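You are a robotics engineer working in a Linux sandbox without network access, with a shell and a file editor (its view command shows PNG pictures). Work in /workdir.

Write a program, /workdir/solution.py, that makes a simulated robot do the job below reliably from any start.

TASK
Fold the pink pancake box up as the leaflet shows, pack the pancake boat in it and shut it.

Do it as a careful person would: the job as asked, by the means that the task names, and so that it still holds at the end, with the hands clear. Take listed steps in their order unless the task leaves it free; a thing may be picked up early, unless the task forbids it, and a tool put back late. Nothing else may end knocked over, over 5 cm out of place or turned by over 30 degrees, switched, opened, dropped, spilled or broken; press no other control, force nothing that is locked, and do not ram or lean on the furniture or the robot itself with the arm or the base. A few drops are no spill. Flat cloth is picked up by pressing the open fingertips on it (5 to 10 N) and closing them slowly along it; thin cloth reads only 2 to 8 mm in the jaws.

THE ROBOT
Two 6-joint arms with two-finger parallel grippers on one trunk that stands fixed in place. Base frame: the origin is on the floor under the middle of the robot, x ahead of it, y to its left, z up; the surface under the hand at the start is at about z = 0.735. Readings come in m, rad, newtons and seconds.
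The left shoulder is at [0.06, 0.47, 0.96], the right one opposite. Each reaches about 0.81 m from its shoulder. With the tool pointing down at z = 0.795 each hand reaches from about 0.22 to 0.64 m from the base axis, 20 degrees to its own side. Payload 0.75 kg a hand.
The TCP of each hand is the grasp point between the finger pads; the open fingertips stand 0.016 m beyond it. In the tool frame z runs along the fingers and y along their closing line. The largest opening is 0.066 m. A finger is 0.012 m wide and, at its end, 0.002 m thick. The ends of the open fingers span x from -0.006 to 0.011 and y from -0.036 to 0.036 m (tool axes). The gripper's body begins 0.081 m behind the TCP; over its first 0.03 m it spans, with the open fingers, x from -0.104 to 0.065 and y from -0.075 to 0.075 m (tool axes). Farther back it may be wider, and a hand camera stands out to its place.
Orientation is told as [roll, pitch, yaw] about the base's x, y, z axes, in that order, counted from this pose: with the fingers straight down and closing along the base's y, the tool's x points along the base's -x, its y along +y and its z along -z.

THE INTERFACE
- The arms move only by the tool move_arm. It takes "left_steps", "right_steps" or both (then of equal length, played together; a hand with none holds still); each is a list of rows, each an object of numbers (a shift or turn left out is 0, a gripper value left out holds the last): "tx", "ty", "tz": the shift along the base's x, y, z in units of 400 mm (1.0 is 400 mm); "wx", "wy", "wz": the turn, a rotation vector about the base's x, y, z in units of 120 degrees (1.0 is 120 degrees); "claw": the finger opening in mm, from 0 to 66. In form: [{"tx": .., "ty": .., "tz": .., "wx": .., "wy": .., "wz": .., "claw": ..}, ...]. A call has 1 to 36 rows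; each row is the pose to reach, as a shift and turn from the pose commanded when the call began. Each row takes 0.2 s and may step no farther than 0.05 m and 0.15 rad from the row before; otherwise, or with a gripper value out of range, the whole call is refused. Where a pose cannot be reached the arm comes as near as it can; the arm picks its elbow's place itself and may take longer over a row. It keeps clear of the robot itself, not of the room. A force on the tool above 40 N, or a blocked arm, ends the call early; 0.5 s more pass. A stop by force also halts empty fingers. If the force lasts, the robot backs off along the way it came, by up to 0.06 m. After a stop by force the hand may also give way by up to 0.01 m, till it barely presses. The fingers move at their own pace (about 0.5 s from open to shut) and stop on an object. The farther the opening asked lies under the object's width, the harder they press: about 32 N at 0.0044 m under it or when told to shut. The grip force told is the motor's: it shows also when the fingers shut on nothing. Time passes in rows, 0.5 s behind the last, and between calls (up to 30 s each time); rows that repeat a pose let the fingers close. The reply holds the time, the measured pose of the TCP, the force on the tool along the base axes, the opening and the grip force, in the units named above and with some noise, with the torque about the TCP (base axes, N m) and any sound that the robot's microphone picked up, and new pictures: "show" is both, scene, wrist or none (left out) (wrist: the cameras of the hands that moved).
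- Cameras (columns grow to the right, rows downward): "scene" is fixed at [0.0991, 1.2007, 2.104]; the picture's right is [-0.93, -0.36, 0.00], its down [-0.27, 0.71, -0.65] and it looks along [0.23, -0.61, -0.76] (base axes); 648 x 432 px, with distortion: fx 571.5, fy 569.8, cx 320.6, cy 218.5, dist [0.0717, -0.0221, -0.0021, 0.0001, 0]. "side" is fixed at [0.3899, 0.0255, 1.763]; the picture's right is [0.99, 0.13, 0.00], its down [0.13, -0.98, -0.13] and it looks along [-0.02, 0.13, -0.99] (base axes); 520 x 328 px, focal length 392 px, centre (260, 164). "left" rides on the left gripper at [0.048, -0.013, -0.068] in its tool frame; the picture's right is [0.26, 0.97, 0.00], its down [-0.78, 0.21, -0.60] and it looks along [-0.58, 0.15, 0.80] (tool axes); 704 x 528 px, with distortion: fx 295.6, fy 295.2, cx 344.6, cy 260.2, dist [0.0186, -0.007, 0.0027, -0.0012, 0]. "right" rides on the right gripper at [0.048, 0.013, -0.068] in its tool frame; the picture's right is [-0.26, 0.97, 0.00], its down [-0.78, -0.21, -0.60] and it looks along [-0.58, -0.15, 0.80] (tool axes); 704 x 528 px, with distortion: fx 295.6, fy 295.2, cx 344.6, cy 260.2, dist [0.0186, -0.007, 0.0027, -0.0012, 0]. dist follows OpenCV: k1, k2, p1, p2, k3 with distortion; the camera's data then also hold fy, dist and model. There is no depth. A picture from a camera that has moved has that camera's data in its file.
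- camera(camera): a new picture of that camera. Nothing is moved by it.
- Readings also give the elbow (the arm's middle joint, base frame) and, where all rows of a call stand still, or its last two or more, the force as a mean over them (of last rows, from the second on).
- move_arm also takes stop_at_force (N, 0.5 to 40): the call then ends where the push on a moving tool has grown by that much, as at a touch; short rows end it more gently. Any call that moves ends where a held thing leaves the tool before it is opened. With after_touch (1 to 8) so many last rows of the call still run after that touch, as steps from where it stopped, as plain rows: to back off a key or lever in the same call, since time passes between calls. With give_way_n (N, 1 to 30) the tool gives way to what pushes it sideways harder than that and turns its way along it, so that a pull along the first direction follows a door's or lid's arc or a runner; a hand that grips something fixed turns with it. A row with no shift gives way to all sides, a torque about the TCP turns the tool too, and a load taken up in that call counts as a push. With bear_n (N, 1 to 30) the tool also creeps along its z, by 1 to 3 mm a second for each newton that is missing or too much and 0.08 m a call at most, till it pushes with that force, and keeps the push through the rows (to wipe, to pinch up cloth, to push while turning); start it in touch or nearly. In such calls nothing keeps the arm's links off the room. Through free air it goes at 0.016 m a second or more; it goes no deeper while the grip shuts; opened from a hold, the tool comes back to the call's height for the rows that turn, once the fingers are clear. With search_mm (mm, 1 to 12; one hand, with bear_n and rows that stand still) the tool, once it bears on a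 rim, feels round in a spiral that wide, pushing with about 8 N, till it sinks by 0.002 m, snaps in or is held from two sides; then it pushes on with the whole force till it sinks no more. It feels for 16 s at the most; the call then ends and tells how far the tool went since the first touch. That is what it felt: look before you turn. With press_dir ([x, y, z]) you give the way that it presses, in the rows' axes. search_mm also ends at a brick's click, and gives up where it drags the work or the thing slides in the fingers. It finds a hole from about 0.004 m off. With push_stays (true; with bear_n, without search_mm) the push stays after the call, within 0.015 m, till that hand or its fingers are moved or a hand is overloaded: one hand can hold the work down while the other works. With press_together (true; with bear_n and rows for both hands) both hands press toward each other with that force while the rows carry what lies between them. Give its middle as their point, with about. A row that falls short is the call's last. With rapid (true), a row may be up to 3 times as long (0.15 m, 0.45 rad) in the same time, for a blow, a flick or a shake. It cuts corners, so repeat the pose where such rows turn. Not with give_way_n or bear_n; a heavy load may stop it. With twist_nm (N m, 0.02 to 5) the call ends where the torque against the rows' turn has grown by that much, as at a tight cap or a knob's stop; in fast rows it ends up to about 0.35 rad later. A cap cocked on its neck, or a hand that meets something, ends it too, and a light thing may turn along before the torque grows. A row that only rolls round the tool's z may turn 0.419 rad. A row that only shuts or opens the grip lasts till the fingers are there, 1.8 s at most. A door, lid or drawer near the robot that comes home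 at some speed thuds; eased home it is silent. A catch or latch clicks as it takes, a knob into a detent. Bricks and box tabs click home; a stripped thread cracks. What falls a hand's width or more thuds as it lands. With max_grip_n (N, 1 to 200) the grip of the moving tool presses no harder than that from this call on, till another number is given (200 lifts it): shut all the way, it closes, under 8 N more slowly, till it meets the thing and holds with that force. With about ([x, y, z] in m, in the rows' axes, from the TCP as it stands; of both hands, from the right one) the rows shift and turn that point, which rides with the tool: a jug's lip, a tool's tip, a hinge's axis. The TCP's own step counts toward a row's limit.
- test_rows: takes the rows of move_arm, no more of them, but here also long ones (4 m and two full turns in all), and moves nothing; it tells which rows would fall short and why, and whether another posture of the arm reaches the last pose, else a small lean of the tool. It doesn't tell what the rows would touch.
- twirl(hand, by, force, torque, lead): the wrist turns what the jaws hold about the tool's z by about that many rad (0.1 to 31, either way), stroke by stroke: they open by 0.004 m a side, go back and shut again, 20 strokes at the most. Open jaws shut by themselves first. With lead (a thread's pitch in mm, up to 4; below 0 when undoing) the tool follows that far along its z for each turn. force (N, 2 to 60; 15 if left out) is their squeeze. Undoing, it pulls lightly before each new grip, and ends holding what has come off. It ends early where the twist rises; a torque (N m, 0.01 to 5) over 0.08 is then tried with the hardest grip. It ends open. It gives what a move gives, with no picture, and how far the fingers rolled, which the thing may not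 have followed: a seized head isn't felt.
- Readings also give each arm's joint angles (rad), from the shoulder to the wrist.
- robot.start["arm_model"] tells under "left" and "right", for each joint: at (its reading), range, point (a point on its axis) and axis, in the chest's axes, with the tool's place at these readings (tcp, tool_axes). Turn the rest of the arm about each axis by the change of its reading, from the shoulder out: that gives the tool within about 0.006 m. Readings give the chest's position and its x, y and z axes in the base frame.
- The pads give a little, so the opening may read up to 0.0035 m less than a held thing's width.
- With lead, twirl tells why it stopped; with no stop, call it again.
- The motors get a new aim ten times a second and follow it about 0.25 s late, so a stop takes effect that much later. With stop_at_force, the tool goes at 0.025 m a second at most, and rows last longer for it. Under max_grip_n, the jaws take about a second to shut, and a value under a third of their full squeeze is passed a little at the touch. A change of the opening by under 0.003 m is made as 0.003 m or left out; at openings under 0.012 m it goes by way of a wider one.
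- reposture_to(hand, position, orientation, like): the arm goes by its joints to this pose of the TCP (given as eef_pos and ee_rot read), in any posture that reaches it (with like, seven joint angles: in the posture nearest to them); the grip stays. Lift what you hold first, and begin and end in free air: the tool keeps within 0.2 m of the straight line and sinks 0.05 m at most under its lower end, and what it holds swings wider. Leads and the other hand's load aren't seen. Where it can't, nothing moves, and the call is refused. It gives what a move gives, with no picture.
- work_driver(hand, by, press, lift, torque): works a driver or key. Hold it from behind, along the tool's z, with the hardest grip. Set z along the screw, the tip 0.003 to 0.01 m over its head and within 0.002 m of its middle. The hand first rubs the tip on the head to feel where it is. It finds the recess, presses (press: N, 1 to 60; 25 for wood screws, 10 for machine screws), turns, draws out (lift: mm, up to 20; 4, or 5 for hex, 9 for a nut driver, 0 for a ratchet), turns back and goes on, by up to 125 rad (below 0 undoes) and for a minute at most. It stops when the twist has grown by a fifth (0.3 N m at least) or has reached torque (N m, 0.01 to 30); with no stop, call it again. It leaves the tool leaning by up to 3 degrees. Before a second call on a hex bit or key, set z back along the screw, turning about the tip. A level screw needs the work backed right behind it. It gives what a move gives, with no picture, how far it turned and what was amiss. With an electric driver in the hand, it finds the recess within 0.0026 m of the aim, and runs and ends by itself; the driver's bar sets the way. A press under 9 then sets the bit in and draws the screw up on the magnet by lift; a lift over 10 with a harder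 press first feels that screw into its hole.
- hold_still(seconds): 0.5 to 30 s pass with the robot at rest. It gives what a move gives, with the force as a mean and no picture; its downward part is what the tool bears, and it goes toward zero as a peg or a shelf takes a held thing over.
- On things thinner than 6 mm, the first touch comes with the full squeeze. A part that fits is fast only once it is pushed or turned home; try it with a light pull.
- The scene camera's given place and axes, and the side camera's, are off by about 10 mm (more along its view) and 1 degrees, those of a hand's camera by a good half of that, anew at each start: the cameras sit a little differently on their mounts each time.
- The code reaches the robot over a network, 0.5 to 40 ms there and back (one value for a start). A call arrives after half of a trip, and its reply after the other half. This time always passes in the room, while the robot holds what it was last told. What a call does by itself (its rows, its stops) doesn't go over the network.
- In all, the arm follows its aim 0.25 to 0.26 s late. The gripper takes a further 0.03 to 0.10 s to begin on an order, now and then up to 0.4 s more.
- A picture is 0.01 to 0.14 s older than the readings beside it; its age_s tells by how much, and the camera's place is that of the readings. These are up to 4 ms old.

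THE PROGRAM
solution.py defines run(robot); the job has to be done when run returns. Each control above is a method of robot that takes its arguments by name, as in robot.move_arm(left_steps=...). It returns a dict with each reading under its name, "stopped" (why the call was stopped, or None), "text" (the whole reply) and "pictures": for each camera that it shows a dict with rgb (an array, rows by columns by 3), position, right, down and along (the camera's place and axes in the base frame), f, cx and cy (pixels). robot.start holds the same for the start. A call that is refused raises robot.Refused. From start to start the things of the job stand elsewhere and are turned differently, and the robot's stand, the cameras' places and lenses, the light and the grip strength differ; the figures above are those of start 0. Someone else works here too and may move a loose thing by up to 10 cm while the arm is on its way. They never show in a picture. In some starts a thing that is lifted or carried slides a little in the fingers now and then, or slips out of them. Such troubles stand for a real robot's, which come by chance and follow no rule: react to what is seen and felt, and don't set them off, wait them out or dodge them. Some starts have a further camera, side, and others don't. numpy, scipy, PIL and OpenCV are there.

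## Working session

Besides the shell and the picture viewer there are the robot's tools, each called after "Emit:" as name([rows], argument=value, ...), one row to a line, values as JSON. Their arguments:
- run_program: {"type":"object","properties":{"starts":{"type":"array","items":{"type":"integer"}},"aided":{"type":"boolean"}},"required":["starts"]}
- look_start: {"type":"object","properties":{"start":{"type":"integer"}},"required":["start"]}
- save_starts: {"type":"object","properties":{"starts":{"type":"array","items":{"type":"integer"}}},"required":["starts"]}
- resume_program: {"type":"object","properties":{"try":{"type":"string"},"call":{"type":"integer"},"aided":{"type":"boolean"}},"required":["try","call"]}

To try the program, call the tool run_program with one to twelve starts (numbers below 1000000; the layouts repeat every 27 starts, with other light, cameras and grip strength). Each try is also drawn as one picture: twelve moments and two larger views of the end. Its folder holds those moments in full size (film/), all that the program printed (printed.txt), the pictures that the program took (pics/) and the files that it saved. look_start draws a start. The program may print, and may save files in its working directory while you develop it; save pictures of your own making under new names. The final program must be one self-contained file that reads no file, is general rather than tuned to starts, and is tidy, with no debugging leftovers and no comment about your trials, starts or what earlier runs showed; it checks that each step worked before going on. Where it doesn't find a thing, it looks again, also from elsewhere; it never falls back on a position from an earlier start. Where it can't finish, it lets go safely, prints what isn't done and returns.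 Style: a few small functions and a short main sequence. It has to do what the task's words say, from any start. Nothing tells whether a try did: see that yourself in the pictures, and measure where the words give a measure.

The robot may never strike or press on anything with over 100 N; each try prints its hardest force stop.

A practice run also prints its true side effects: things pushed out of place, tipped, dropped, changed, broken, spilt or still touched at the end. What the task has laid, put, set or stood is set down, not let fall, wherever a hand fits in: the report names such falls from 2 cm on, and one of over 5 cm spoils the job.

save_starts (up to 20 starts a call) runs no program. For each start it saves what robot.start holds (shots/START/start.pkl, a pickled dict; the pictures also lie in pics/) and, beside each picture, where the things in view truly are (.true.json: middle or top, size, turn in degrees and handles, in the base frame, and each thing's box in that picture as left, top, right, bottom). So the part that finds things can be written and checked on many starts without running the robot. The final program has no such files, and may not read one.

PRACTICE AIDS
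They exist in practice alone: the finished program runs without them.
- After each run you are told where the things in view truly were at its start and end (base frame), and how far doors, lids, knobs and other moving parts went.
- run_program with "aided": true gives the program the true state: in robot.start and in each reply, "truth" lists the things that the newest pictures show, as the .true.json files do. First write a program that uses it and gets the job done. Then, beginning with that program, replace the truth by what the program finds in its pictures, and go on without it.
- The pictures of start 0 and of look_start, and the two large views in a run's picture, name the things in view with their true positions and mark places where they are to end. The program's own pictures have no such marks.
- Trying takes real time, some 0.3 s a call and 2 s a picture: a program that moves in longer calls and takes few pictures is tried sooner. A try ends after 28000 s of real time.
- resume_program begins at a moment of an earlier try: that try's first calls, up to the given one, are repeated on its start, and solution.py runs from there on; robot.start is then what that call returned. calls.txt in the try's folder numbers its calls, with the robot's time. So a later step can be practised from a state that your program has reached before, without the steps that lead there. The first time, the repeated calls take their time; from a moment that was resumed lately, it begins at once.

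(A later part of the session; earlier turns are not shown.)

Emit:
run_program(starts=[27,28,31,33,30,53,34,41], aided=true)

```text
start 27: the program ran to its end; ended at 1030 s after 402 calls; force stops 0; side effects: none; picture: runs/067_start27/film.png
truly, at the start (base frame, m): pink pancake box middle [0.329, 0.236, 0.736], turned -98.0 degrees; pancake boat middle [0.503, -0.078, 0.753], turned -80.0 degrees; pink pancake box inside top [0.333, 0.235, 0.738], turned -98.0 degrees; pink pancake box left wall top middle [0.352, 0.394, 0.736], turned to 0.0 degrees (shut 90.0, open 0.0); pink pancake box left outer wall middle [0.347, 0.362, 0.736], turned to -0.0 degrees (shut 90.0, open 0.0); pink pancake box left inner wall middle [0.356, 0.426, 0.736], turned to 0.0 degrees (shut 90.0, open 0.0); pink pancake box left back ear middle [0.432, 0.344, 0.736], turned to 0.0 degrees (shut 90.0, open 0.0); pink pancake box left front ear middle [0.26, 0.368, 0.736], turned to -0.0 degrees (shut 90.0, open 0.0); pink pancake box left lid wing middle [0.518, 0.319, 0.736], turned to 0.0 degrees (shut 90.0, open 0.0); pink pancake box back wall middle [0.417, 0.224, 0.736], turned to -0.0 degrees (shut 90.0, open 0.0); pink pancake box right inner wall middle [0.302, 0.046, 0.736], turned to 0.0 degrees (shut 90.0, open 0.0); pink pancake box right wall top middle [0.307, 0.078, 0.736], turned to 0.0 degrees (shut 90.0, open 0.0); pink pancake box front wall middle [0.242, 0.248, 0.736], turned to 0.0 degrees (shut 90.0, open 0.0); pink pancake box right outer wall middle [0.311, 0.11, 0.736], turned to -0.0 degrees (shut 90.0, open 0.0); pink pancake box lid middle [0.502, 0.211, 0.736], turned to -0.0 degrees (shut 90.0, open 0.0); pink pancake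 box right front ear middle [0.227, 0.128, 0.736], turned to -0.0 degrees (shut 90.0, open 0.0)
truly, at the end (base frame, m): pink pancake box middle [0.365, -0.006, 0.736], turned -92.0 degrees; pancake boat middle [0.379, -0.008, 0.756], turned -92.0 degrees; pink pancake box inside top [0.369, -0.006, 0.738], turned -92.0 degrees; pink pancake box right wall top middle [0.363, -0.101, 0.794], turned to 91.3 degrees (shut 90.0, open 0.0); pink pancake box left wall top middle [0.368, 0.089, 0.795], turned to 89.3 degrees (shut 90.0, open 0.0); pink pancake box right lid wing middle [0.363, -0.094, 0.771], turned to 87.7 degrees (shut 90.0, open 0.0); pink pancake box right outer wall middle [0.363, -0.105, 0.766], turned to 89.6 degrees (shut 90.0, open 0.0); pink pancake box left lid wing middle [0.368, 0.081, 0.771], turned to 88.9 degrees (shut 90.0, open 0.0); pink pancake box left front ear middle [0.335, 0.09, 0.765], turned to 89.5 degrees (shut 90.0, open 0.0); pink pancake box left outer wall middle [0.368, 0.092, 0.766], turned to 89.5 degrees (shut 90.0, open 0.0); pink pancake box right front ear middle [0.329, -0.1, 0.765], turned to 89.7 degrees (shut 90.0, open 0.0); pink pancake box right inner wall middle [0.363, -0.098, 0.766], turned to 89.1 degrees (shut 90.0, open 0.0); pink pancake box left inner wall middle [0.368, 0.085, 0.766], turned to 90.0 degrees (shut 90.0, open 0.0); pink pancake box right back ear middle [0.395, -0.102, 0.764], turned to 89.8 degrees (shut 90.0, open 0.0); pink pancake box left back ear middle [0.401, 0.088, 0.764], turned to 89.5 degrees (shut 90.0, open 0.0); pink pancake box lid middle [0.366, -0.006, 0.792], turned to 90.9 degrees (shut 90.0, open 0.0)
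truly, parts that move: pink pancake box left wall top turns from 90 (shut) to 0 (open) degrees: 0 at the start, -1.4 to 98.4 on the way, 89.3 at the end; pink pancake box left outer wall turns from 90 (shut) to 0 (open) degrees: -0 at the start, -0 to 90.8 on the way, 89.5 at the end; pink pancake box left inner wall turns from 90 (shut) to 0 (open) degrees: 0 at the start, 0 to 109.7 on the way, 90 at the end; pink pancake box left back ear turns from 90 (shut) to 0 (open) degrees: 0 at the start, 0 to 172 on the way, 89.5 at the end; pink pancake box left front ear turns from 90 (shut) to 0 (open) degrees: -0 at the start, -76.7 to 169.6 on the way, 89.5 at the end; pink pancake box left lid wing turns from 90 (shut) to 0 (open) degrees: 0 at the start, -0.2 to 90.6 on the way, 88.9 at the end; pink pancake box back wall turns from 90 (shut) to 0 (open) degrees: -0 at the start, -0 to 91.3 on the way, 91.3 at the end; pink pancake box right inner wall turns from 90 (shut) to 0 (open) degrees: 0 at the start, 0 to 108.4 on the way, 89.1 at the end

start 28: the program ran to its end; ended at 900 s after 397 calls; force stops 1, the hardest at 40 N; side effects: none; picture: runs/067_start28/film.png
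truly, at the start (base frame, m): pink pancake box middle [0.364, 0.126, 0.736], turned -83.0 degrees; pancake boat middle [0.552, -0.194, 0.753], turned 110.0 degrees; pink pancake box inside top [0.368, 0.126, 0.738], turned -83.0 degrees; pink pancake box left outer wall middle [0.349, 0.252, 0.736], turned to -0.0 degrees (shut 90.0, open 0.0); pink pancake box back wall middle [0.451, 0.136, 0.736], turned to -0.0 degrees (shut 90.0, open 0.0); pink pancake box left back ear middle [0.436, 0.256, 0.736], turned to 0.0 degrees (shut 90.0, open 0.0); pink pancake box left wall top middle [0.345, 0.284, 0.736], turned to 0.0 degrees (shut 90.0, open 0.0); pink pancake box front wall middle [0.277, 0.115, 0.736], turned to 0.0 degrees (shut 90.0, open 0.0); pink pancake box left front ear middle [0.263, 0.236, 0.736], turned to -0.0 degrees (shut 90.0, open 0.0); pink pancake box left inner wall middle [0.341, 0.316, 0.736], turned to 0.0 degrees (shut 90.0, open 0.0); pink pancake box lid middle [0.537, 0.146, 0.736], turned to -0.0 degrees (shut 90.0, open 0.0); pink pancake box left lid wing middle [0.525, 0.254, 0.736], turned to 0.0 degrees (shut 90.0, open 0.0); pink pancake box right outer wall middle [0.379, -0.001, 0.736], turned to -0.0 degrees (shut 90.0, open 0.0); pink pancake box right back ear middle [0.464, 0.016, 0.736], turned to 0.0 degrees (shut 90.0, open 0.0); pink pancake box right front ear middle [0.292, -0.005, 0.736], turned to -0.0 degrees (shut 90.0, open 0.0); pink pancake box right wall top middle [0.382, -0.033, 0.736], turned to 0.0 degrees (shut 90.0, open 0.0)
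truly, at the end (base frame, m): pink pancake box middle [0.372, 0.041, 0.736], turned -89.0 degrees; pancake boat middle [0.486, -0.254, 0.753], turned 90.0 degrees; pink pancake box inside top [0.376, 0.041, 0.738], turned -89.0 degrees; pink pancake box right lid wing middle [0.454, -0.067, 0.85], turned to -1.3 degrees (shut 90.0, open 0.0); pink pancake box left lid wing middle [0.451, 0.15, 0.85], turned to 0.0 degrees (shut 90.0, open 0.0); pink pancake box right wall top middle [0.373, -0.054, 0.795], turned to 81.7 degrees (shut 90.0, open 0.0); pink pancake box right outer wall middle [0.373, -0.058, 0.766], turned to 89.6 degrees (shut 90.0, open 0.0); pink pancake box right inner wall middle [0.373, -0.051, 0.767], turned to 97.5 degrees (shut 90.0, open 0.0); pink pancake box right front ear middle [0.341, -0.055, 0.764], turned to 89.6 degrees (shut 90.0, open 0.0); pink pancake box left front ear middle [0.339, 0.134, 0.764], turned to 93.2 degrees (shut 90.0, open 0.0); pink pancake box right back ear middle [0.406, -0.054, 0.765], turned to 89.6 degrees (shut 90.0, open 0.0); pink pancake box left back ear middle [0.405, 0.136, 0.765], turned to 90.5 degrees (shut 90.0, open 0.0); pink pancake box left wall top middle [0.371, 0.201, 0.737], turned to 0.1 degrees (shut 90.0, open 0.0); pink pancake box tuck flap middle [0.48, 0.042, 0.926], turned to -0.0 degrees (shut 90.0, open 0.0); pink pancake box left inner wall middle [0.37, 0.232, 0.737], turned to -0.0 degrees (shut 90.0, open 0.0); pink pancake box left outer wall middle [0.371, 0.168, 0.737], turned to 0.3 degrees (shut 90.0, open 0.0)
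truly, parts that move: pink pancake box left outer wall turns from 90 (shut) to 0 (open) degrees: -0 at the start, -0 to 1.4 on the way, 0.3 at the end; pink pancake box back wall turns from 90 (shut) to 0 (open) degrees: -0 at the start, -0 to 89.3 on the way, 88.9 at the end; pink pancake box left back ear turns from 90 (shut) to 0 (open) degrees: 0 at the start, 0 to 172 on the way, 90.5 at the end; pink pancake box left wall top turns from 90 (shut) to 0 (open) degrees: 0 at the start, 0 to 0.1 on the way, 0.1 at the end; pink pancake box front wall turns from 90 (shut) to 0 (open) degrees: 0 at the start, 0 to 159.1 on the way, 91.3 at the end; pink pancake box left front ear turns from 90 (shut) to 0 (open) degrees: -0 at the start, -72.3 to 170 on the way, 93.2 at the end; pink pancake box left inner wall turns from 90 (shut) to 0 (open) degrees: 0 at the start, 0 to 0 on the way, -0 at the end; pink pancake box lid turns from 90 (shut) to 0 (open) degrees: -0 at the start, -37.4 to -0 on the way, -18.8 at the end
Letting go: stopped in row 7 (left hand): the force on the tool passed its limit at 40 N (the readings are from after the stop); the commanded pose is now the measured one
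Letting go: right hand out of reach, approached as far as the arm can
Letting go: right hand out of reach, approached as far as the arm can
Letting go: right hand out of reach, approached as far as the arm can
Letting go: fold side failed three times

start 31: the program ran to its end; ended at 1023 s after 414 calls; force stops 0; side effects: none; picture: runs/067_start31/film.png
truly, at the start (base frame, m): pink pancake box middle [0.341, 0.18, 0.736], turned -69.0 degrees; pancake boat middle [0.49, -0.142, 0.753], turned -173.0 degrees; pink pancake box inside top [0.345, 0.182, 0.738], turned -69.0 degrees; pink pancake box left lid wing middle [0.468, 0.343, 0.736], turned to 0.0 degrees (shut 90.0, open 0.0); pink pancake box left back ear middle [0.38, 0.324, 0.736], turned to 0.0 degrees (shut 90.0, open 0.0); pink pancake box right inner wall middle [0.408, 0.001, 0.736], turned to 0.0 degrees (shut 90.0, open 0.0); pink pancake box right wall top middle [0.397, 0.031, 0.736], turned to 0.0 degrees (shut 90.0, open 0.0); pink pancake box right front ear middle [0.303, 0.036, 0.736], turned to -0.0 degrees (shut 90.0, open 0.0); pink pancake box right outer wall middle [0.386, 0.061, 0.736], turned to -0.0 degrees (shut 90.0, open 0.0); pink pancake box lid middle [0.505, 0.241, 0.736], turned to -0.0 degrees (shut 90.0, open 0.0); pink pancake box left wall top middle [0.285, 0.33, 0.736], turned to 0.0 degrees (shut 90.0, open 0.0); pink pancake box left outer wall middle [0.297, 0.3, 0.736], turned to -0.0 degrees (shut 90.0, open 0.0); pink pancake box left inner wall middle [0.274, 0.36, 0.736], turned to 0.0 degrees (shut 90.0, open 0.0); pink pancake box back wall middle [0.424, 0.211, 0.736], turned to -0.0 degrees (shut 90.0, open 0.0);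 pink pancake box right back ear middle [0.465, 0.097, 0.736], turned to 0.0 degrees (shut 90.0, open 0.0); pink pancake box tuck flap middle [0.582, 0.27, 0.736], turned to -0.0 degrees (shut 90.0, open 0.0)
truly, at the end (base frame, m): pink pancake box middle [0.369, 0.0, 0.736], turned -91.0 degrees; pancake boat middle [0.382, 0.0, 0.756], turned -91.0 degrees; pink pancake box inside top [0.373, 0.0, 0.738], turned -91.0 degrees; pink pancake box left wall top middle [0.37, 0.095, 0.795], turned to 88.9 degrees (shut 90.0, open 0.0); pink pancake box right wall top middle [0.368, -0.096, 0.795], turned to 89.5 degrees (shut 90.0, open 0.0); pink pancake box left lid wing middle [0.369, 0.087, 0.771], turned to 88.9 degrees (shut 90.0, open 0.0); pink pancake box left outer wall middle [0.37, 0.098, 0.766], turned to 89.5 degrees (shut 90.0, open 0.0); pink pancake box left front ear middle [0.336, 0.095, 0.765], turned to 89.5 degrees (shut 90.0, open 0.0); pink pancake box left inner wall middle [0.37, 0.091, 0.766], turned to 90.4 degrees (shut 90.0, open 0.0); pink pancake box right lid wing middle [0.368, -0.088, 0.771], turned to 87.8 degrees (shut 90.0, open 0.0); pink pancake box right outer wall middle [0.368, -0.099, 0.766], turned to 89.6 degrees (shut 90.0, open 0.0); pink pancake box right front ear middle [0.334, -0.095, 0.765], turned to 90.0 degrees (shut 90.0, open 0.0); pink pancake box right inner wall middle [0.368, -0.092, 0.766], turned to 90.9 degrees (shut 90.0, open 0.0); pink pancake box left back ear middle [0.402, 0.094, 0.764], turned to 89.5 degrees (shut 90.0, open 0.0); pink pancake box right back ear middle [0.4, -0.096, 0.764], turned to 90.0 degrees (shut 90.0, open 0.0); pink pancake box lid middle [0.369, 0.0, 0.792], turned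 to 90.9 degrees (shut 90.0, open 0.0)
truly, parts that move: pink pancake box left lid wing turns from 90 (shut) to 0 (open) degrees: 0 at the start, -0.2 to 90.1 on the way, 88.9 at the end; pink pancake box left back ear turns from 90 (shut) to 0 (open) degrees: 0 at the start, 0 to 172 on the way, 89.5 at the end; pink pancake box right inner wall turns from 90 (shut) to 0 (open) degrees: 0 at the start, 0 to 109.8 on the way, 90.9 at the end; pink pancake box right wall top turns from 90 (shut) to 0 (open) degrees: 0 at the start, 0 to 94.2 on the way, 89.5 at the end; pink pancake box right front ear turns from 90 (shut) to 0 (open) degrees: -0 at the start, -76.7 to 171.3 on the way, 90 at the end; pink pancake box right outer wall turns from 90 (shut) to 0 (open) degrees: -0 at the start, -0 to 91.5 on the way, 89.6 at the end; pink pancake box lid turns from 90 (shut) to 0 (open) degrees: -0 at the start, -34.7 to 91 on the way, 90.9 at the end; pink pancake box left wall top turns from 90 (shut) to 0 (open) degrees: 0 at the start, 0 to 98.1 on the way, 88.9 at the end

start 33: the program ran to its end; ended at 1045 s after 418 calls; force stops 0; side effects: none; picture: runs/067_start33/film.png
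truly, at the start (base frame, m): pink pancake box middle [0.312, 0.163, 0.736], turned -116.0 degrees; pancake boat middle [0.488, -0.161, 0.753], turned 76.0 degrees; pink pancake box inside top [0.316, 0.162, 0.738], turned -116.0 degrees; pink pancake box right back ear middle [0.337, 0.017, 0.736], turned to 0.0 degrees (shut 90.0, open 0.0); pink pancake box right lid wing middle [0.423, -0.011, 0.736], turned to 0.0 degrees (shut 90.0, open 0.0); pink pancake box left outer wall middle [0.368, 0.278, 0.736], turned to -0.0 degrees (shut 90.0, open 0.0); pink pancake box right inner wall middle [0.228, -0.009, 0.736], turned to 0.0 degrees (shut 90.0, open 0.0); pink pancake box left wall top middle [0.382, 0.307, 0.736], turned to 0.0 degrees (shut 90.0, open 0.0); pink pancake box left front ear middle [0.288, 0.31, 0.736], turned to -0.0 degrees (shut 90.0, open 0.0); pink pancake box right wall top middle [0.242, 0.02, 0.736], turned to 0.0 degrees (shut 90.0, open 0.0); pink pancake box left back ear middle [0.443, 0.234, 0.736], turned to 0.0 degrees (shut 90.0, open 0.0); pink pancake box front wall middle [0.234, 0.202, 0.736], turned to 0.0 degrees (shut 90.0, open 0.0); pink pancake box left inner wall middle [0.396, 0.336, 0.736], turned to 0.0 degrees (shut 90.0, open 0.0); pink pancake box back wall middle [0.392, 0.125, 0.736], turned to -0.0 degrees (shut 90.0, open 0.0); pink pancake box right outer wall middle [0.257, 0.049, 0.736], turned to -0.0 degrees (shut 90.0, open 0.0); pink pancake box left lid wing middle [0.518, 0.184, 0.736], turned to 0.0 degrees (shut 90.0, open 0.0)
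truly, at the end (base frame, m): pink pancake box middle [0.381, 0.002, 0.736], turned -91.0 degrees; pancake boat middle [0.393, -0.001, 0.756], turned 89.0 degrees; pink pancake box inside top [0.385, 0.002, 0.738], turned -91.0 degrees; pink pancake box right wall top middle [0.378, -0.093, 0.795], turned to 89.3 degrees (shut 90.0, open 0.0); pink pancake box left wall top middle [0.383, 0.097, 0.795], turned to 88.7 degrees (shut 90.0, open 0.0); pink pancake box right lid wing middle [0.378, -0.086, 0.771], turned to 87.7 degrees (shut 90.0, open 0.0); pink pancake box right outer wall middle [0.378, -0.097, 0.766], turned to 89.6 degrees (shut 90.0, open 0.0); pink pancake box left lid wing middle [0.383, 0.089, 0.771], turned to 88.9 degrees (shut 90.0, open 0.0); pink pancake box left front ear middle [0.35, 0.098, 0.765], turned to 89.5 degrees (shut 90.0, open 0.0); pink pancake box left outer wall middle [0.383, 0.1, 0.766], turned to 89.5 degrees (shut 90.0, open 0.0); pink pancake box right inner wall middle [0.378, -0.09, 0.766], turned to 91.1 degrees (shut 90.0, open 0.0); pink pancake box right front ear middle [0.345, -0.092, 0.765], turned to 89.7 degrees (shut 90.0, open 0.0); pink pancake box left inner wall middle [0.383, 0.093, 0.766], turned to 90.6 degrees (shut 90.0, open 0.0); pink pancake box right back ear middle [0.411, -0.094, 0.764], turned to 89.7 degrees (shut 90.0, open 0.0); pink pancake box left back ear middle [0.416, 0.096, 0.764], turned to 89.5 degrees (shut 90.0, open 0.0); pink pancake box lid middle [0.381, 0.002, 0.792], turned to 91.0 degrees (shut 90.0, open 0.0)
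truly, parts that move: pink pancake box right back ear turns from 90 (shut) to 0 (open) degrees: 0 at the start, 0 to 172 on the way, 89.7 at the end; pink pancake box right lid wing turns from 90 (shut) to 0 (open) degrees: 0 at the start, -1.4 to 91 on the way, 87.7 at the end; pink pancake box left outer wall turns from 90 (shut) to 0 (open) degrees: -0 at the start, -0.6 to 90.7 on the way, 89.5 at the end; pink pancake box right inner wall turns from 90 (shut) to 0 (open) degrees: 0 at the start, 0 to 110.5 on the way, 91.1 at the end; pink pancake box left wall top turns from 90 (shut) to 0 (open) degrees: 0 at the start, 0 to 98.4 on the way, 88.7 at the end; pink pancake box left front ear turns from 90 (shut) to 0 (open) degrees: -0 at the start, -74.4 to 171.3 on the way, 89.5 at the end; pink pancake box right wall top turns from 90 (shut) to 0 (open) degrees: 0 at the start, 0 to 98.6 on the way, 89.3 at the end; pink pancake box left back ear turns from 90 (shut) to 0 (open) degrees: 0 at the start, 0 to 172 on the way, 89.5 at the end

start 30: the program ran to its end; ended at 1039 s after 412 calls; force stops 0; side effects: none; picture: runs/067_start30/film.png
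truly, at the start (base frame, m): pink pancake box middle [0.319, 0.164, 0.736], turned -64.0 degrees; pancake boat middle [0.505, -0.126, 0.753], turned 19.0 degrees; pink pancake box inside top [0.323, 0.166, 0.738], turned -64.0 degrees; pink pancake box left back ear middle [0.344, 0.311, 0.736], turned to 0.0 degrees (shut 90.0, open 0.0); pink pancake box left lid wing middle [0.43, 0.339, 0.736], turned to 0.0 degrees (shut 90.0, open 0.0); pink pancake box right front ear middle [0.294, 0.018, 0.736], turned to -0.0 degrees (shut 90.0, open 0.0); pink pancake box left outer wall middle [0.264, 0.279, 0.736], turned to -0.0 degrees (shut 90.0, open 0.0); pink pancake box left wall top middle [0.249, 0.308, 0.736], turned to 0.0 degrees (shut 90.0, open 0.0); pink pancake box left inner wall middle [0.236, 0.337, 0.736], turned to 0.0 degrees (shut 90.0, open 0.0); pink pancake box back wall middle [0.399, 0.203, 0.736], turned to -0.0 degrees (shut 90.0, open 0.0); pink pancake box right inner wall middle [0.403, -0.008, 0.736], turned to 0.0 degrees (shut 90.0, open 0.0); pink pancake box right wall top middle [0.389, 0.021, 0.736], turned to 0.0 degrees (shut 90.0, open 0.0); pink pancake box lid middle [0.476, 0.241, 0.736], turned to -0.0 degrees (shut 90.0, open 0.0); pink pancake box right outer wall middle [0.375, 0.05, 0.736], turned to -0.0 degrees (shut 90.0, open 0.0); pink pancake box left front ear middle [0.188, 0.235, 0.736], turned to -0.0 degrees (shut 90.0, open 0.0); pink pancake box front wall middle [0.24, 0.126, 0.736], turned to 0.0 degrees (shut 90.0, open 0.0)
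truly, at the end (base frame, m): pink pancake box middle [0.367, -0.001, 0.736], turned -91.0 degrees; pancake boat middle [0.38, -0.004, 0.756], turned 89.0 degrees; pink pancake box left wall top middle [0.369, 0.094, 0.795], turned to 88.9 degrees (shut 90.0, open 0.0); pink pancake box right wall top middle [0.365, -0.096, 0.795], turned to 89.3 degrees (shut 90.0, open 0.0); pink pancake box left lid wing middle [0.369, 0.086, 0.771], turned to 88.9 degrees (shut 90.0, open 0.0); pink pancake box left outer wall middle [0.369, 0.097, 0.766], turned to 89.5 degrees (shut 90.0, open 0.0); pink pancake box left front ear middle [0.336, 0.094, 0.765], turned to 89.5 degrees (shut 90.0, open 0.0); pink pancake box right lid wing middle [0.365, -0.089, 0.771], turned to 87.7 degrees (shut 90.0, open 0.0); pink pancake box right outer wall middle [0.365, -0.1, 0.766], turned to 89.6 degrees (shut 90.0, open 0.0); pink pancake box left inner wall middle [0.369, 0.09, 0.766], turned to 90.4 degrees (shut 90.0, open 0.0); pink pancake box right inner wall middle [0.365, -0.093, 0.766], turned to 91.1 degrees (shut 90.0, open 0.0); pink pancake box right front ear middle [0.332, -0.096, 0.765], turned to 89.8 degrees (shut 90.0, open 0.0); pink pancake box right back ear middle [0.398, -0.097, 0.764], turned to 89.8 degrees (shut 90.0, open 0.0); pink pancake box left back ear middle [0.401, 0.093, 0.764], turned to 89.5 degrees (shut 90.0, open 0.0); pink pancake box lid middle [0.367, -0.001, 0.792], turned to 90.9 degrees (shut 90.0, open 0.0); pink pancake box tuck flap middle [0.311, 0.0, 0.764], turned to 89.7 degrees (shut 90.0, open 0.0)
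truly, parts that move: pink pancake box left back ear turns from 90 (shut) to 0 (open) degrees: 0 at the start, 0 to 172 on the way, 89.5 at the end; pink pancake box left lid wing turns from 90 (shut) to 0 (open) degrees: 0 at the start, 0 to 89.9 on the way, 88.9 at the end; pink pancake box right front ear turns from 90 (shut) to 0 (open) degrees: -0 at the start, -73.4 to 170 on the way, 89.8 at the end; pink pancake box left outer wall turns from 90 (shut) to 0 (open) degrees: -0 at the start, -0.1 to 90.8 on the way, 89.5 at the end; pink pancake box left wall top turns from 90 (shut) to 0 (open) degrees: 0 at the start, -0.3 to 99 on the way, 88.9 at the end; pink pancake box left inner wall turns from 90 (shut) to 0 (open) degrees: 0 at the start, 0 to 111 on the way, 90.4 at the end; pink pancake box back wall turns from 90 (shut) to 0 (open) degrees: -0 at the start, -0 to 91.3 on the way, 91.3 at the end; pink pancake box right inner wall turns from 90 (shut) to 0 (open) degrees: 0 at the start, 0 to 110.4 on the way, 91.1 at the end

start 53: the program ran to its end; ended at 1016 s after 431 calls; force stops 0; side effects: none; picture: runs/067_start53/film.png
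truly, at the start (base frame, m): pink pancake box middle [0.351, 0.182, 0.736], turned -106.0 degrees; pancake boat middle [0.513, -0.067, 0.753], turned 5.0 degrees; pink pancake box inside top [0.355, 0.181, 0.738], turned -106.0 degrees; pink pancake box right inner wall middle [0.297, -0.002, 0.736], turned to 0.0 degrees (shut 90.0, open 0.0); pink pancake box right wall top middle [0.306, 0.028, 0.736], turned to 0.0 degrees (shut 90.0, open 0.0); pink pancake box left outer wall middle [0.387, 0.304, 0.736], turned to -0.0 degrees (shut 90.0, open 0.0); pink pancake box left front ear middle [0.302, 0.322, 0.736], turned to -0.0 degrees (shut 90.0, open 0.0); pink pancake box right outer wall middle [0.315, 0.059, 0.736], turned to -0.0 degrees (shut 90.0, open 0.0); pink pancake box left wall top middle [0.396, 0.335, 0.736], turned to 0.0 degrees (shut 90.0, open 0.0); pink pancake box left inner wall middle [0.405, 0.366, 0.736], turned to 0.0 degrees (shut 90.0, open 0.0); pink pancake box right front ear middle [0.234, 0.09, 0.736], turned to -0.0 degrees (shut 90.0, open 0.0); pink pancake box right back ear middle [0.4, 0.041, 0.736], turned to 0.0 degrees (shut 90.0, open 0.0); pink pancake box front wall middle [0.267, 0.207, 0.736], turned to 0.0 degrees (shut 90.0, open 0.0); pink pancake box left back ear middle [0.468, 0.273, 0.736], turned to 0.0 degrees (shut 90.0, open 0.0); pink pancake box back wall middle [0.436, 0.157, 0.736], turned to -0.0 degrees (shut 90.0, open 0.0); pink pancake box right lid wing middle [0.489, 0.028, 0.736], turned to 0.0 degrees (shut 90.0, open 0.0)
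truly, at the end (base frame, m): pink pancake box middle [0.383, -0.002, 0.736], turned -90.0 degrees; pancake boat middle [0.488, -0.262, 0.753], turned 90.0 degrees; pink pancake box inside top [0.387, -0.002, 0.738], turned -90.0 degrees; pink pancake box left lid wing middle [0.462, 0.106, 0.85], turned to 0.0 degrees (shut 90.0, open 0.0); pink pancake box right lid wing middle [0.461, -0.111, 0.85], turned to -1.2 degrees (shut 90.0, open 0.0); pink pancake box right wall top middle [0.382, -0.098, 0.795], turned to 89.0 degrees (shut 90.0, open 0.0); pink pancake box left wall top middle [0.383, 0.093, 0.795], turned to 88.6 degrees (shut 90.0, open 0.0); pink pancake box right outer wall middle [0.382, -0.101, 0.766], turned to 89.5 degrees (shut 90.0, open 0.0); pink pancake box left outer wall middle [0.383, 0.096, 0.766], turned to 89.5 degrees (shut 90.0, open 0.0); pink pancake box right front ear middle [0.349, -0.097, 0.764], turned to 89.6 degrees (shut 90.0, open 0.0); pink pancake box left front ear middle [0.35, 0.093, 0.764], turned to 90.0 degrees (shut 90.0, open 0.0); pink pancake box right inner wall middle [0.382, -0.094, 0.766], turned to 90.3 degrees (shut 90.0, open 0.0); pink pancake box left inner wall middle [0.383, 0.089, 0.766], turned to 90.7 degrees (shut 90.0, open 0.0); pink pancake box right back ear middle [0.415, -0.098, 0.764], turned to 89.6 degrees (shut 90.0, open 0.0); pink pancake box left back ear middle [0.416, 0.092, 0.764], turned to 90.0 degrees (shut 90.0, open 0.0); pink pancake box tuck flap middle [0.488, -0.003, 0.927], turned to -0.0 degrees (shut 90.0, open 0.0)
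truly, parts that move: pink pancake box right inner wall turns from 90 (shut) to 0 (open) degrees: 0 at the start, 0 to 103.4 on the way, 90.3 at the end; pink pancake box right wall top turns from 90 (shut) to 0 (open) degrees: 0 at the start, -1.3 to 96.5 on the way, 89 at the end; pink pancake box left outer wall turns from 90 (shut) to 0 (open) degrees: -0 at the start, -0 to 90.8 on the way, 89.5 at the end; pink pancake box left front ear turns from 90 (shut) to 0 (open) degrees: -0 at the start, -77.2 to 170.2 on the way, 90 at the end; pink pancake box right outer wall turns from 90 (shut) to 0 (open) degrees: -0 at the start, -0 to 91 on the way, 89.5 at the end; pink pancake box left wall top turns from 90 (shut) to 0 (open) degrees: 0 at the start, 0 to 98.3 on the way, 88.6 at the end; pink pancake box left inner wall turns from 90 (shut) to 0 (open) degrees: 0 at the start, 0 to 109.7 on the way, 90.7 at the end; pink pancake box right front ear turns from 90 (shut) to 0 (open) degrees: -0 at the start, -77.2 to 171.9 on the way, 89.6 at the end
Letting go: left hand out of reach, approached as far as the arm can
Letting go: the left tabs did not click
Letting go: the left tabs did not click
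Letting go: fold side failed three times

start 34: the program ran to its end; ended at 989 s after 389 calls; force stops 0; side effects: none; picture: runs/067_start34/film.png
truly, at the start (base frame, m): pink pancake box middle [0.306, -0.038, 0.736], turned -75.0 degrees; pancake boat middle [0.481, -0.283, 0.753], turned -101.0 degrees; pink pancake box inside top [0.31, -0.037, 0.738], turned -75.0 degrees; beater whisk middle [0.585, -0.511, 0.819], turned -90.0 degrees; whisk rack middle [0.585, -0.545, 0.8], turned -90.0 degrees; pink pancake box right inner wall middle [0.356, -0.224, 0.736], turned to 0.0 degrees (shut 90.0, open 0.0); pink pancake box left outer wall middle [0.274, 0.085, 0.736], turned to -0.0 degrees (shut 90.0, open 0.0); pink pancake box front wall middle [0.222, -0.061, 0.736], turned to 0.0 degrees (shut 90.0, open 0.0); pink pancake box left front ear middle [0.191, 0.056, 0.736], turned to -0.0 degrees (shut 90.0, open 0.0); pink pancake box left wall top middle [0.265, 0.116, 0.736], turned to 0.0 degrees (shut 90.0, open 0.0); beater whisk middle [0.585, -0.579, 0.819], turned -90.0 degrees; pink pancake box back wall middle [0.392, -0.016, 0.736], turned to -0.0 degrees (shut 90.0, open 0.0); pink pancake box left back ear middle [0.359, 0.101, 0.736], turned to 0.0 degrees (shut 90.0, open 0.0); pink pancake box right wall top middle [0.348, -0.193, 0.736], turned to 0.0 degrees (shut 90.0, open 0.0); pink pancake box left inner wall middle [0.257, 0.147, 0.736], turned to 0.0 degrees (shut 90.0, open 0.0); wooden crank knob middle [0.46, -0.59, 0.753], turned -90.0 degrees
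truly, at the end (base frame, m): pink pancake box middle [0.362, 0.0, 0.736], turned -90.0 degrees; pancake boat middle [0.378, -0.001, 0.756], turned -91.0 degrees; pink pancake box inside top [0.366, 0.0, 0.738], turned -90.0 degrees; pink pancake box right wall top middle [0.362, -0.095, 0.795], turned to 90.4 degrees (shut 90.0, open 0.0); pink pancake box left wall top middle [0.363, 0.096, 0.795], turned to 89.8 degrees (shut 90.0, open 0.0); pink pancake box right lid wing middle [0.362, -0.087, 0.771], turned to 87.7 degrees (shut 90.0, open 0.0); pink pancake box right outer wall middle [0.362, -0.098, 0.766], turned to 89.6 degrees (shut 90.0, open 0.0); pink pancake box left lid wing middle [0.363, 0.088, 0.771], turned to 88.9 degrees (shut 90.0, open 0.0); pink pancake box left outer wall middle [0.363, 0.099, 0.766], turned to 89.5 degrees (shut 90.0, open 0.0); pink pancake box left front ear middle [0.33, 0.096, 0.765], turned to 89.5 degrees (shut 90.0, open 0.0); pink pancake box right front ear middle [0.328, -0.094, 0.765], turned to 89.5 degrees (shut 90.0, open 0.0); pink pancake box right inner wall middle [0.362, -0.092, 0.766], turned to 90.1 degrees (shut 90.0, open 0.0); pink pancake box left inner wall middle [0.363, 0.092, 0.766], turned to 89.5 degrees (shut 90.0, open 0.0); pink pancake box right back ear middle [0.394, -0.095, 0.764], turned to 89.5 degrees (shut 90.0, open 0.0); pink pancake box left back ear middle [0.395, 0.095, 0.764], turned to 89.5 degrees (shut 90.0, open 0.0); pink pancake box lid middle [0.363, 0.0, 0.792], turned to 90.9 degrees (shut 90.0, open 0.0)
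truly, parts that move: pink pancake box right inner wall turns from 90 (shut) to 0 (open) degrees: 0 at the start, 0 to 110.3 on the way, 90.1 at the end; pink pancake box left outer wall turns from 90 (shut) to 0 (open) degrees: -0 at the start, -0 to 90.8 on the way, 89.5 at the end; pink pancake box front wall turns from 90 (shut) to 0 (open) degrees: 0 at the start, 0 to 160.2 on the way, 89.2 at the end; pink pancake box left front ear turns from 90 (shut) to 0 (open) degrees: -0 at the start, -75.8 to 170.7 on the way, 89.5 at the end; pink pancake box left wall top turns from 90 (shut) to 0 (open) degrees: 0 at the start, 0 to 98.8 on the way, 89.8 at the end; pink pancake box back wall turns from 90 (shut) to 0 (open) degrees: -0 at the start, -0 to 91.3 on the way, 91.3 at the end; pink pancake box left back ear turns from 90 (shut) to 0 (open) degrees: 0 at the start, 0 to 172 on the way, 89.5 at the end; pink pancake box right wall top turns from 90 (shut) to 0 (open) degrees: 0 at the start, 0 to 97.9 on the way, 90.4 at the end

start 41: the program ran to its end; ended at 1096 s after 442 calls; force stops 0; side effects: none; picture: runs/067_start41/film.png
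truly, at the start (base frame, m): pink pancake box middle [0.308, -0.013, 0.736], turned -62.0 degrees; pancake boat middle [0.472, -0.275, 0.753], turned 104.0 degrees; pink pancake box inside top [0.312, -0.011, 0.738], turned -62.0 degrees; pink pancake box back wall middle [0.386, 0.029, 0.736], turned to -0.0 degrees (shut 90.0, open 0.0); pink pancake box right inner wall middle [0.399, -0.182, 0.736], turned to 0.0 degrees (shut 90.0, open 0.0); pink pancake box left back ear middle [0.328, 0.135, 0.736], turned to 0.0 degrees (shut 90.0, open 0.0); pink pancake box right wall top middle [0.384, -0.154, 0.736], turned to 0.0 degrees (shut 90.0, open 0.0); pink pancake box lid middle [0.462, 0.069, 0.736], turned to -0.0 degrees (shut 90.0, open 0.0); pink pancake box left outer wall middle [0.248, 0.1, 0.736], turned to -0.0 degrees (shut 90.0, open 0.0); pink pancake box left lid wing middle [0.412, 0.166, 0.736], turned to 0.0 degrees (shut 90.0, open 0.0); pink pancake box right outer wall middle [0.368, -0.125, 0.736], turned to -0.0 degrees (shut 90.0, open 0.0); pink pancake box right front ear middle [0.289, -0.16, 0.736], turned to -0.0 degrees (shut 90.0, open 0.0); pink pancake box left wall top middle [0.233, 0.128, 0.736], turned to 0.0 degrees (shut 90.0, open 0.0); pink pancake box right back ear middle [0.442, -0.079, 0.736], turned to 0.0 degrees (shut 90.0, open 0.0); pink pancake box front wall middle [0.231, -0.054, 0.736], turned to 0.0 degrees (shut 90.0, open 0.0); pink pancake box right lid wing middle [0.514, -0.026, 0.736], turned to 0.0 degrees (shut 90.0, open 0.0)
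truly, at the end (base frame, m): pink pancake box middle [0.38, 0.003, 0.736], turned -90.0 degrees; pancake boat middle [0.391, 0.0, 0.756], turned 89.0 degrees; pink pancake box inside top [0.384, 0.003, 0.738], turned -90.0 degrees; pink pancake box left wall top middle [0.38, 0.098, 0.795], turned to 88.9 degrees (shut 90.0, open 0.0); pink pancake box right wall top middle [0.379, -0.092, 0.795], turned to 88.4 degrees (shut 90.0, open 0.0); pink pancake box left lid wing middle [0.38, 0.09, 0.771], turned to 88.9 degrees (shut 90.0, open 0.0); pink pancake box left outer wall middle [0.38, 0.101, 0.766], turned to 89.5 degrees (shut 90.0, open 0.0); pink pancake box left front ear middle [0.347, 0.098, 0.765], turned to 89.5 degrees (shut 90.0, open 0.0); pink pancake box left inner wall middle [0.38, 0.094, 0.766], turned to 90.4 degrees (shut 90.0, open 0.0); pink pancake box right lid wing middle [0.379, -0.085, 0.771], turned to 88.7 degrees (shut 90.0, open 0.0); pink pancake box right outer wall middle [0.379, -0.096, 0.766], turned to 89.5 degrees (shut 90.0, open 0.0); pink pancake box right front ear middle [0.346, -0.092, 0.765], turned to 90.0 degrees (shut 90.0, open 0.0); pink pancake box right inner wall middle [0.379, -0.089, 0.766], turned to 91.0 degrees (shut 90.0, open 0.0); pink pancake box left back ear middle [0.412, 0.098, 0.764], turned to 89.5 degrees (shut 90.0, open 0.0); pink pancake box right back ear middle [0.411, -0.092, 0.764], turned to 90.0 degrees (shut 90.0, open 0.0); pink pancake box lid middle [0.38, 0.003, 0.792], turned to 90.9 degrees (shut 90.0, open 0.0)
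truly, parts that move: pink pancake box back wall turns from 90 (shut) to 0 (open) degrees: -0 at the start, -0 to 91.3 on the way, 91.3 at the end; pink pancake box right inner wall turns from 90 (shut) to 0 (open) degrees: 0 at the start, 0 to 110.6 on the way, 91 at the end; pink pancake box left back ear turns from 90 (shut) to 0 (open) degrees: 0 at the start, 0 to 172 on the way, 89.5 at the end; pink pancake box right wall top turns from 90 (shut) to 0 (open) degrees: 0 at the start, 0 to 98.6 on the way, 88.4 at the end; pink pancake box lid turns from 90 (shut) to 0 (open) degrees: -0 at the start, -44.3 to 91.1 on the way, 90.9 at the end; pink pancake box left outer wall turns from 90 (shut) to 0 (open) degrees: -0 at the start, -0.1 to 90.8 on the way, 89.5 at the end; pink pancake box left lid wing turns from 90 (shut) to 0 (open) degrees: 0 at the start, 0 to 90.4 on the way, 88.9 at the end; pink pancake box right outer wall turns from 90 (shut) to 0 (open) degrees: -0 at the start, -0 to 90.8 on the way, 89.5 at the end
Letting go: the right flap, the back wall or the lid is not ready
```

```bash
cd /workdir; cp solution.py keep/sol_067.py; for s in 28 53; do echo == $s; sed -n '/STEP 8/,$p' runs/067_start$s/log.txt | cut -c1-250; done; echo == 41; sed -n '/STEP 8/,/STEP 9/p' runs/067_start41/log.txt | cut -c1-250
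```

```text
== 28
#261 590s STEP 8 fold_side
#271 611s see[fold_side] 0.97 box 369,31,1.6 err -0.2,0.3,-0.0 b=85(86)
#278 637s see[fold_side] 0.98 box 367,31,2.0 err -2.2,0.1,0.4 lid=-15(-20)
#291 680s see[fold_side] 0.99 box 365,32,1.0 err -1.1,-0.0,0.6 RW=32 RR=-9(1) RI=12(10)
#301 709s SOUND heard: click, click
#303 713s REACH achieve:1225/fold_side:992/roll_side:960 right hand out of reach, approached as far as the arm can row 1 (row 1: the arm can't take that pose from this posture; short by 0.0 m and 0.052 rad)
#305 714s RECOVER right hand out of reach, approached as far as the arm can
#314 731s see[achieve] 0.98 box 366,32,-0.1 err 0.8,0.7,0.0 RfE=104(90) RbE=99(90) RW=92(90) RR=90(80) RI=90(99)
#323 749s see[fold_side] 0.97 box 370,32,0.3 err -1.0,1.9,0.3 RfE=104(90) RR=90(80)
#343 793s REACH achieve:1225/fold_side:992/roll_side:960 right hand out of reach, approached as far as the arm can row 1 (row 1: the arm can't take that pose from this posture; short by 0.0 m and 0.052 rad)
#345 794s RECOVER right hand out of reach, approached as far as the arm can
#354 811s see[achieve] 0.98 box 369,32,-0.8 err 0.2,0.6,-0.2 RfE=103(90) RbE=99(90) RW=91(90) RR=90(81) RI=90(98)
#360 827s see[fold_side] 0.98 box 368,36,0.5 err -0.8,1.1,0.1 LfE=101(93) RfE=103(90) RR=90(81)
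#380 870s REACH achieve:1225/fold_side:992/roll_side:960 right hand out of reach, approached as far as the arm can row 1 (row 1: the arm can't take that pose from this posture; short by 0.0 m and 0.052 rad)
#382 872s RECOVER right hand out of reach, approached as far as the arm can
#391 889s see[achieve] 0.98 box 369,35,-0.5 err 0.8,0.6,-0.4 LfE=102(93) RfE=103(90) RbE=99(90) RW=91(90) RR=85(82) RI=90(98)
#391 889s FAILED fold side failed three times
#391 889s RECOVER fold side failed three times
== 53
#224 517s STEP 8 fold_side
#234 539s see[fold_side] 0.98 box 371,29,2.0 err -1.6,-0.2,0.5 b=85(86)
#240 563s see[fold_side] 0.98 box 369,29,1.6 err -1.9,-0.3,0.6 lid=-18(-19)
#250 603s see[fold_side] 0.99 box 367,30,0.8 err -2.3,-1.4,0.4 RW=30 RR=-2(1) RI=8(9)
#256 629s STOPPED achieve:1225/fold_side:992/roll_side:952 stopped in row 4 (right hand): the held thing left the tool; the commanded pose is now the measured one
#264 638s SOUND heard: click, click
#268 649s see[fold_side] 0.99 box 366,31,-0.3 err -1.0,-0.3,0.5 RfE=101(90) RW=90(90) RR=90(81) RI=90
#276 676s see[achieve] 0.98 box 365,31,-1.3 err -1.0,0.6,0.0 RbE=90(90) RW=90(90) RR=90(90) RI=90(90)
#276 676s STEP 9 fold_side
#285 693s see[fold_side] 0.99 box 369,1,0.1 err -1.3,2.3,-0.3
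#295 732s see[fold_side] 0.98 box 369,-1,-0.5 err -1.5,1.9,-0.3 LW=30 LR=-8(6) LI=15(5)
#302 758s STOPPED achieve:1225/fold_side:992/roll_side:952 stopped in row 4 (left hand): the held thing left the tool; the commanded pose is now the measured one
#315 774s SOUND heard: click, click
#319 780s REACH achieve:1225/fold_side:992/roll_side:960 left hand out of reach, approached as far as the arm can row 1 (row 1: the arm can't take that pose from this posture; short by 0.0 m and 0.052 rad)
#321 782s RECOVER left hand out of reach, approached as far as the arm can
#330 799s see[achieve] 0.97 box 370,-2,-0.4 err -0.7,0.4,-0.2 LfE=101(90) LW=91(90) LR=91(80) LI=90(99)
#338 813s see[fold_side] 0.97 box 370,-3,-0.7 err -0.8,-0.2,-0.5 LfE=101(90) LR=91(80) LI=90(99)
#361 865s see[fold_side] 0.97 box 368,-3,-0.7 err -0.1,0.3,-0.4 LfE=101(90) LW=90(90) LR=83(82) LI=90(98)
#368 885s RECOVER the left tabs did not click
#377 901s see[achieve] 0.98 box 368,-5,-0.3 err -1.1,0.5,-0.1 LfE=101(90) LW=92(90) LR=90(89) LI=90(90)
#385 916s see[fold_side] 0.97 box 371,-2,0.0 err -1.0,0.7,-0.4 LfE=101(90)
#409 969s see[fold_side] 0.98 box 372,-1,-0.3 err -0.5,0.8,-0.1 LfE=101(90) LW=89(90) LR=90(84) LI=90(95)
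#416 989s RECOVER the left tabs did not click
#425 1005s see[achieve] 0.97 box 372,-1,-0.1 err -1.1,-0.2,0.1 LfE=101(90) LW=91(90) LR=84(89) LI=90(91)
#425 1005s FAILED fold side failed three times
#425 1005s RECOVER fold side failed three times
== 41
#234 536s STEP 8 fold_side
#244 557s see[fold_side] 0.97 box 373,29,1.3 err 0.2,0.5,0.7 TILT 1 b=86(86)
#250 581s see[fold_side] 0.95 box 368,26,1.9 err -3.2,-3.3,1.9 b=78(86) lid=-11(-20)
#262 623s see[fold_side] 0.94 box 363,23,1.3 err -4.5,-9.2,2.4 b=78(87) lid=-9(-20) RW=32 RR=-1(6) RI=-1(6)
#262 623s RECOVER the right flap, the back wall or the lid is not ready
#271 641s see[achieve] 0.96 box 365,32,-1.3 err -0.1,-0.0,-0.3 RW=32(25) RR=-2(6) RI=3(6)
#281 662s see[fold_side] 0.94 box 371,20,3.8 err -3.3,-10.1,2.0 lid=-8(-17)
#289 688s see[fold_side] 0.96 box 369,28,2.6 err -4.1,-2.2,1.4 b=82(90) lid=-16(-24)
#300 718s SOUND heard: click, click
#305 729s see[fold_side] 0.94 box 370,31,2.0 err 0.5,-0.9,1.3 lid=-16(-24) RfE=98(90) RW=110(90) RR=90(81) RI=90
#313 757s see[achieve] 0.96 box 368,31,-0.4 err -0.5,0.3,0.1 RbE=90(90) RW=92(90) RR=90(89) RI=90(91)
#313 757s STEP 9 fold_side
```

```bash
cd /workdir; sed -n 955,962p solution.py; grep -h -E "STOPPED|RECOVER|REACH|TILT" runs/067_*/log.txt | cut -c1-200 | grep -v "held thing" ; echo; sed -n '1,/STEP 8/p' runs/067_start28/log.txt | cut -c1-220; sed -n 299,306p runs/067_start28/calls.txt | cut -c1-300
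```

```text
        if rig.clicks == clicks:
            work(rig, arm, [upright(arm, 89, 14, 0, 12)] * 3, 3)
            rig.grip(arm, 0, max_grip_n=force)
            work(rig, arm, [upright(arm, 95.5, 14), at(upright(arm, 95.5, 11)[0], -8 * UP)], 1.5)
            rig.wait(1)
    rig.grip(arm, 14, max_grip_n=200)
    let_go(rig, arm, 24, 62)

#236 558s see[fold_side] 0.99 box 372,30,1.0 err 0.7,1.7,0.6 TILT 1 b=87(87)
#182 416s STOPPED achieve:1225/fold_front:865 stopped in row 7 (left hand): the force on the tool passed its limit at 40 N (the readings are from after the stop); the commanded pose is now the measure
#184 418s RECOVER stopped in row 7 (left hand): the force on the tool passed its limit at 40 N (the readings are from after the stop); the commanded pose is now the measured one
#303 713s REACH achieve:1225/fold_side:992/roll_side:960 right hand out of reach, approached as far as the arm can row 1 (row 1: the arm can't take that pose from this posture; short by 0.0 m and 0.05
#305 714s RECOVER right hand out of reach, approached as far as the arm can
#343 793s REACH achieve:1225/fold_side:992/roll_side:960 right hand out of reach, approached as far as the arm can row 1 (row 1: the arm can't take that pose from this posture; short by 0.0 m and 0.05
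#345 794s RECOVER right hand out of reach, approached as far as the arm can
#380 870s REACH achieve:1225/fold_side:992/roll_side:960 right hand out of reach, approached as far as the arm can row 1 (row 1: the arm can't take that pose from this posture; short by 0.0 m and 0.05
#382 872s RECOVER right hand out of reach, approached as far as the arm can
#391 889s RECOVER fold side failed three times
#226 534s see[fold_side] 0.98 box 372,28,1.3 err -0.0,2.2,0.6 TILT 1 b=87(88)
#240 554s see[fold_side] 0.98 box 371,28,1.8 err -1.1,1.1,1.0 TILT 1 b=87(87)
#220 517s see[fold_side] 0.99 box 373,30,1.9 err -0.4,0.5,0.4 TILT 1 b=85(86)
#244 557s see[fold_side] 0.97 box 373,29,1.3 err 0.2,0.5,0.7 TILT 1 b=86(86)
#262 623s RECOVER the right flap, the back wall or the lid is not ready
#319 780s REACH achieve:1225/fold_side:992/roll_side:960 left hand out of reach, approached as far as the arm can row 1 (row 1: the arm can't take that pose from this posture; short by 0.0 m and 0.052
#321 782s RECOVER left hand out of reach, approached as far as the arm can
#368 885s RECOVER the left tabs did not click
#416 989s RECOVER the left tabs did not click
#425 1005s RECOVER fold side failed three times

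#29 38s cal [118, 141, 124, 110, 116, 107, 125, 126] [103, 179, 193, 182, 117, 98, 167, 135] box 361,121,5.9 true 364,126,6.9
#31 45s boat 543,-201,108.6 err 1.4,0.2,0
#33 53s boat 546,-202,108.8 err -0.3,-2.4,0
#40 62s boat width 46.7
#44 67s boat width 45.6
#51 80s boat 477,-259,89.6 err 1.6,-0.1,-1
#54 86s see[lay_out] 0.99 box 361,121,5.9 err 0.0,0.4,0.0
#59 105s see[slide] 0.99 box 308,49,1.3 err 0.3,0.6,-0.0
#64 122s see[slide] 0.99 box 299,46,0.4 err -0.1,0.0,0.2
#89 159s cal [109, 111, 103, 110, 114, 102, 113, 111] [114, 114, 99, 109, 104, 91, 125, 88] box 299,45,0.5 true 303,50,1.1
#92 164s see[lay_out] 0.99 box 299,45,0.4 err -0.4,0.3,-0.0
#92 164s STEP 1 fold_back_ear
#115 229s see[achieve] 0.99 box 299,45,0.5 err 0.0,0.5,0.0 RbE=101(103)
#115 229s STEP 2 fold_back_ear
#137 295s see[achieve] 0.99 box 299,45,0.5 err 0.1,0.1,-0.5 LbE=101(103)
#137 295s STEP 3 bend_back
#141 305s see[bend_back] 0.99 box 299,45,0.6 err 0.6,0.9,-0.4 b=-0(-0)
#155 347s see[achieve] 0.98 box 297,46,2.1 err 0.2,0.6,-0.1 b=34(36) LbE=93(90)
#155 347s STEP 4 slide
#160 366s see[slide] 0.98 box 367,3,0.8 err 0.3,1.5,-0.2
#165 383s see[slide] 0.99 box 373,-1,0.2 err 0.6,1.1,-0.3
#165 383s STEP 5 fold_front
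#182 416s STOPPED achieve:1225/fold_front:865 stopped in row 7 (left hand): the force on the tool passed its limit at 40 N (the readings are from after the stop); the commanded pose is now the measured one
#184 418s RECOVER stopped in row 7 (left hand): the force on the tool passed its limit at 40 N (the readings are from after the stop); the commanded pose is now the measured one
#194 438s see[achieve] 0.98 box 374,-1,1.8 err 0.2,0.4,-0.4 f=7(6) LfE=-0(0) RfE=-1(0)
#220 505s see[achieve] 0.98 box 377,-1,3.6 err 0.9,0.5,-0.3 f=93(94) LfE=-43(-40) RfE=-42(-40)
#220 505s STEP 6 fold_front_ear
#229 518s see[fold_front_ear] 0.98 box 372,2,-0.8 err 1.3,1.6,-0.7 f=80(82)
#242 549s see[achieve] 0.97 box 372,3,0.3 err 0.2,0.8,-0.2 RfE=103(101)
#242 549s STEP 7 fold_front_ear
#251 561s see[fold_front_ear] 0.98 box 372,2,1.2 err 2.4,-0.0,0.1 f=79(82)
#261 590s see[achieve] 0.97 box 371,-0,-0.2 err 0.3,0.2,-0.1 LfE=101(100)
#261 590s STEP 8 fold_side
299 707.0 s move_arm
300 708.3 s move_arm
301 709.6 s move_arm
302 711.1 s hold_still
303 713.1 s move_arm
304 713.9 s reposture_to
305 714.6 s reposture_to
306 715.7 s move_arm
```

```bash
cd /workdir; cat tmp/ov.py; ls runs/067_start41/see*; python3 tmp/ov.py runs/067_start41/see262.pkl runs/067_start41/see281.pkl; grep cal runs/067_start41/log.txt
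```

```text
"""ov.py see.pkl... : overlay of true (green) and found (red) silhouettes"""
exec(open('/workdir/tmp/sim.py').read())
class A: pass
def loadv(raw):
    a=A(); a.balance=raw['balance']; a.pose=lambda:raw['camera']; a.mount=np.eye(4); a.q=raw['q']; a.width=raw['width']
    return View(dict(raw,rgb=cv2.imdecode(raw['rgb'],1)),a)
if __name__=='__main__':
    ims=[]
    for f in sys.argv[1:]:
        d=pickle.load(open(f,'rb'))
        for raw in d['views']:
            v=loadv(raw); im=np.clip(v.rgb,0,255).astype(np.uint8).copy()
            for (b,a),c in (((d['box'],d['angles']),(0,255,0)),(d['got'],(255,0,0))):
                cs,_=cv2.findContours(v.silhouette(panel_poses(b,a)),cv2.RETR_LIST,cv2.CHAIN_APPROX_NONE); cv2.drawContours(im,cs,-1,c,1)
            ims.append(im)
    ims+=[ims[0]*0]*(len(ims)%2)
    cv2.imwrite('/workdir/tmp/a.png',np.vstack([np.hstack(ims[i:i+2]) for i in range(0,len(ims),2)])[...,::-1])
runs/067_start41/see055.pkl
runs/067_start41/see060.pkl
runs/067_start41/see065.pkl
runs/067_start41/see093.pkl
runs/067_start41/see118.pkl
runs/067_start41/see141.pkl
runs/067_start41/see146.pkl
runs/067_start41/see152.pkl
runs/067_start41/see166.pkl
runs/067_start41/see171.pkl
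runs/067_start41/see197.pkl
runs/067_start41/see206.pkl
runs/067_start41/see218.pkl
runs/067_start41/see224.pkl
runs/067_start41/see234.pkl
runs/067_start41/see244.pkl
runs/067_start41/see250.pkl
runs/067_start41/see262.pkl
runs/067_start41/see271.pkl
runs/067_start41/see281.pkl
runs/067_start41/see289.pkl
runs/067_start41/see305.pkl
runs/067_start41/see313.pkl
runs/067_start41/see323.pkl
runs/067_start41/see336.pkl
runs/067_start41/see350.pkl
runs/067_start41/see358.pkl
runs/067_start41/see382.pkl
runs/067_start41/see406.pkl
runs/067_start41/see413.pkl
runs/067_start41/see426.pkl
runs/067_start41/see442.pkl
#29 38s cal [105, 146, 112, 133, 132, 107, 115, 131] [96, 144, 138, 175, 110, 101, 150, 117] box 297,-17,27.7 true 308,-13,28.1
#90 158s cal [122, 141, 139, 145, 126, 118, 136, 128] [109, 130, 128, 124, 111, 64, 119, 120] box 299,42,2.3 true 310,46,2.9
```

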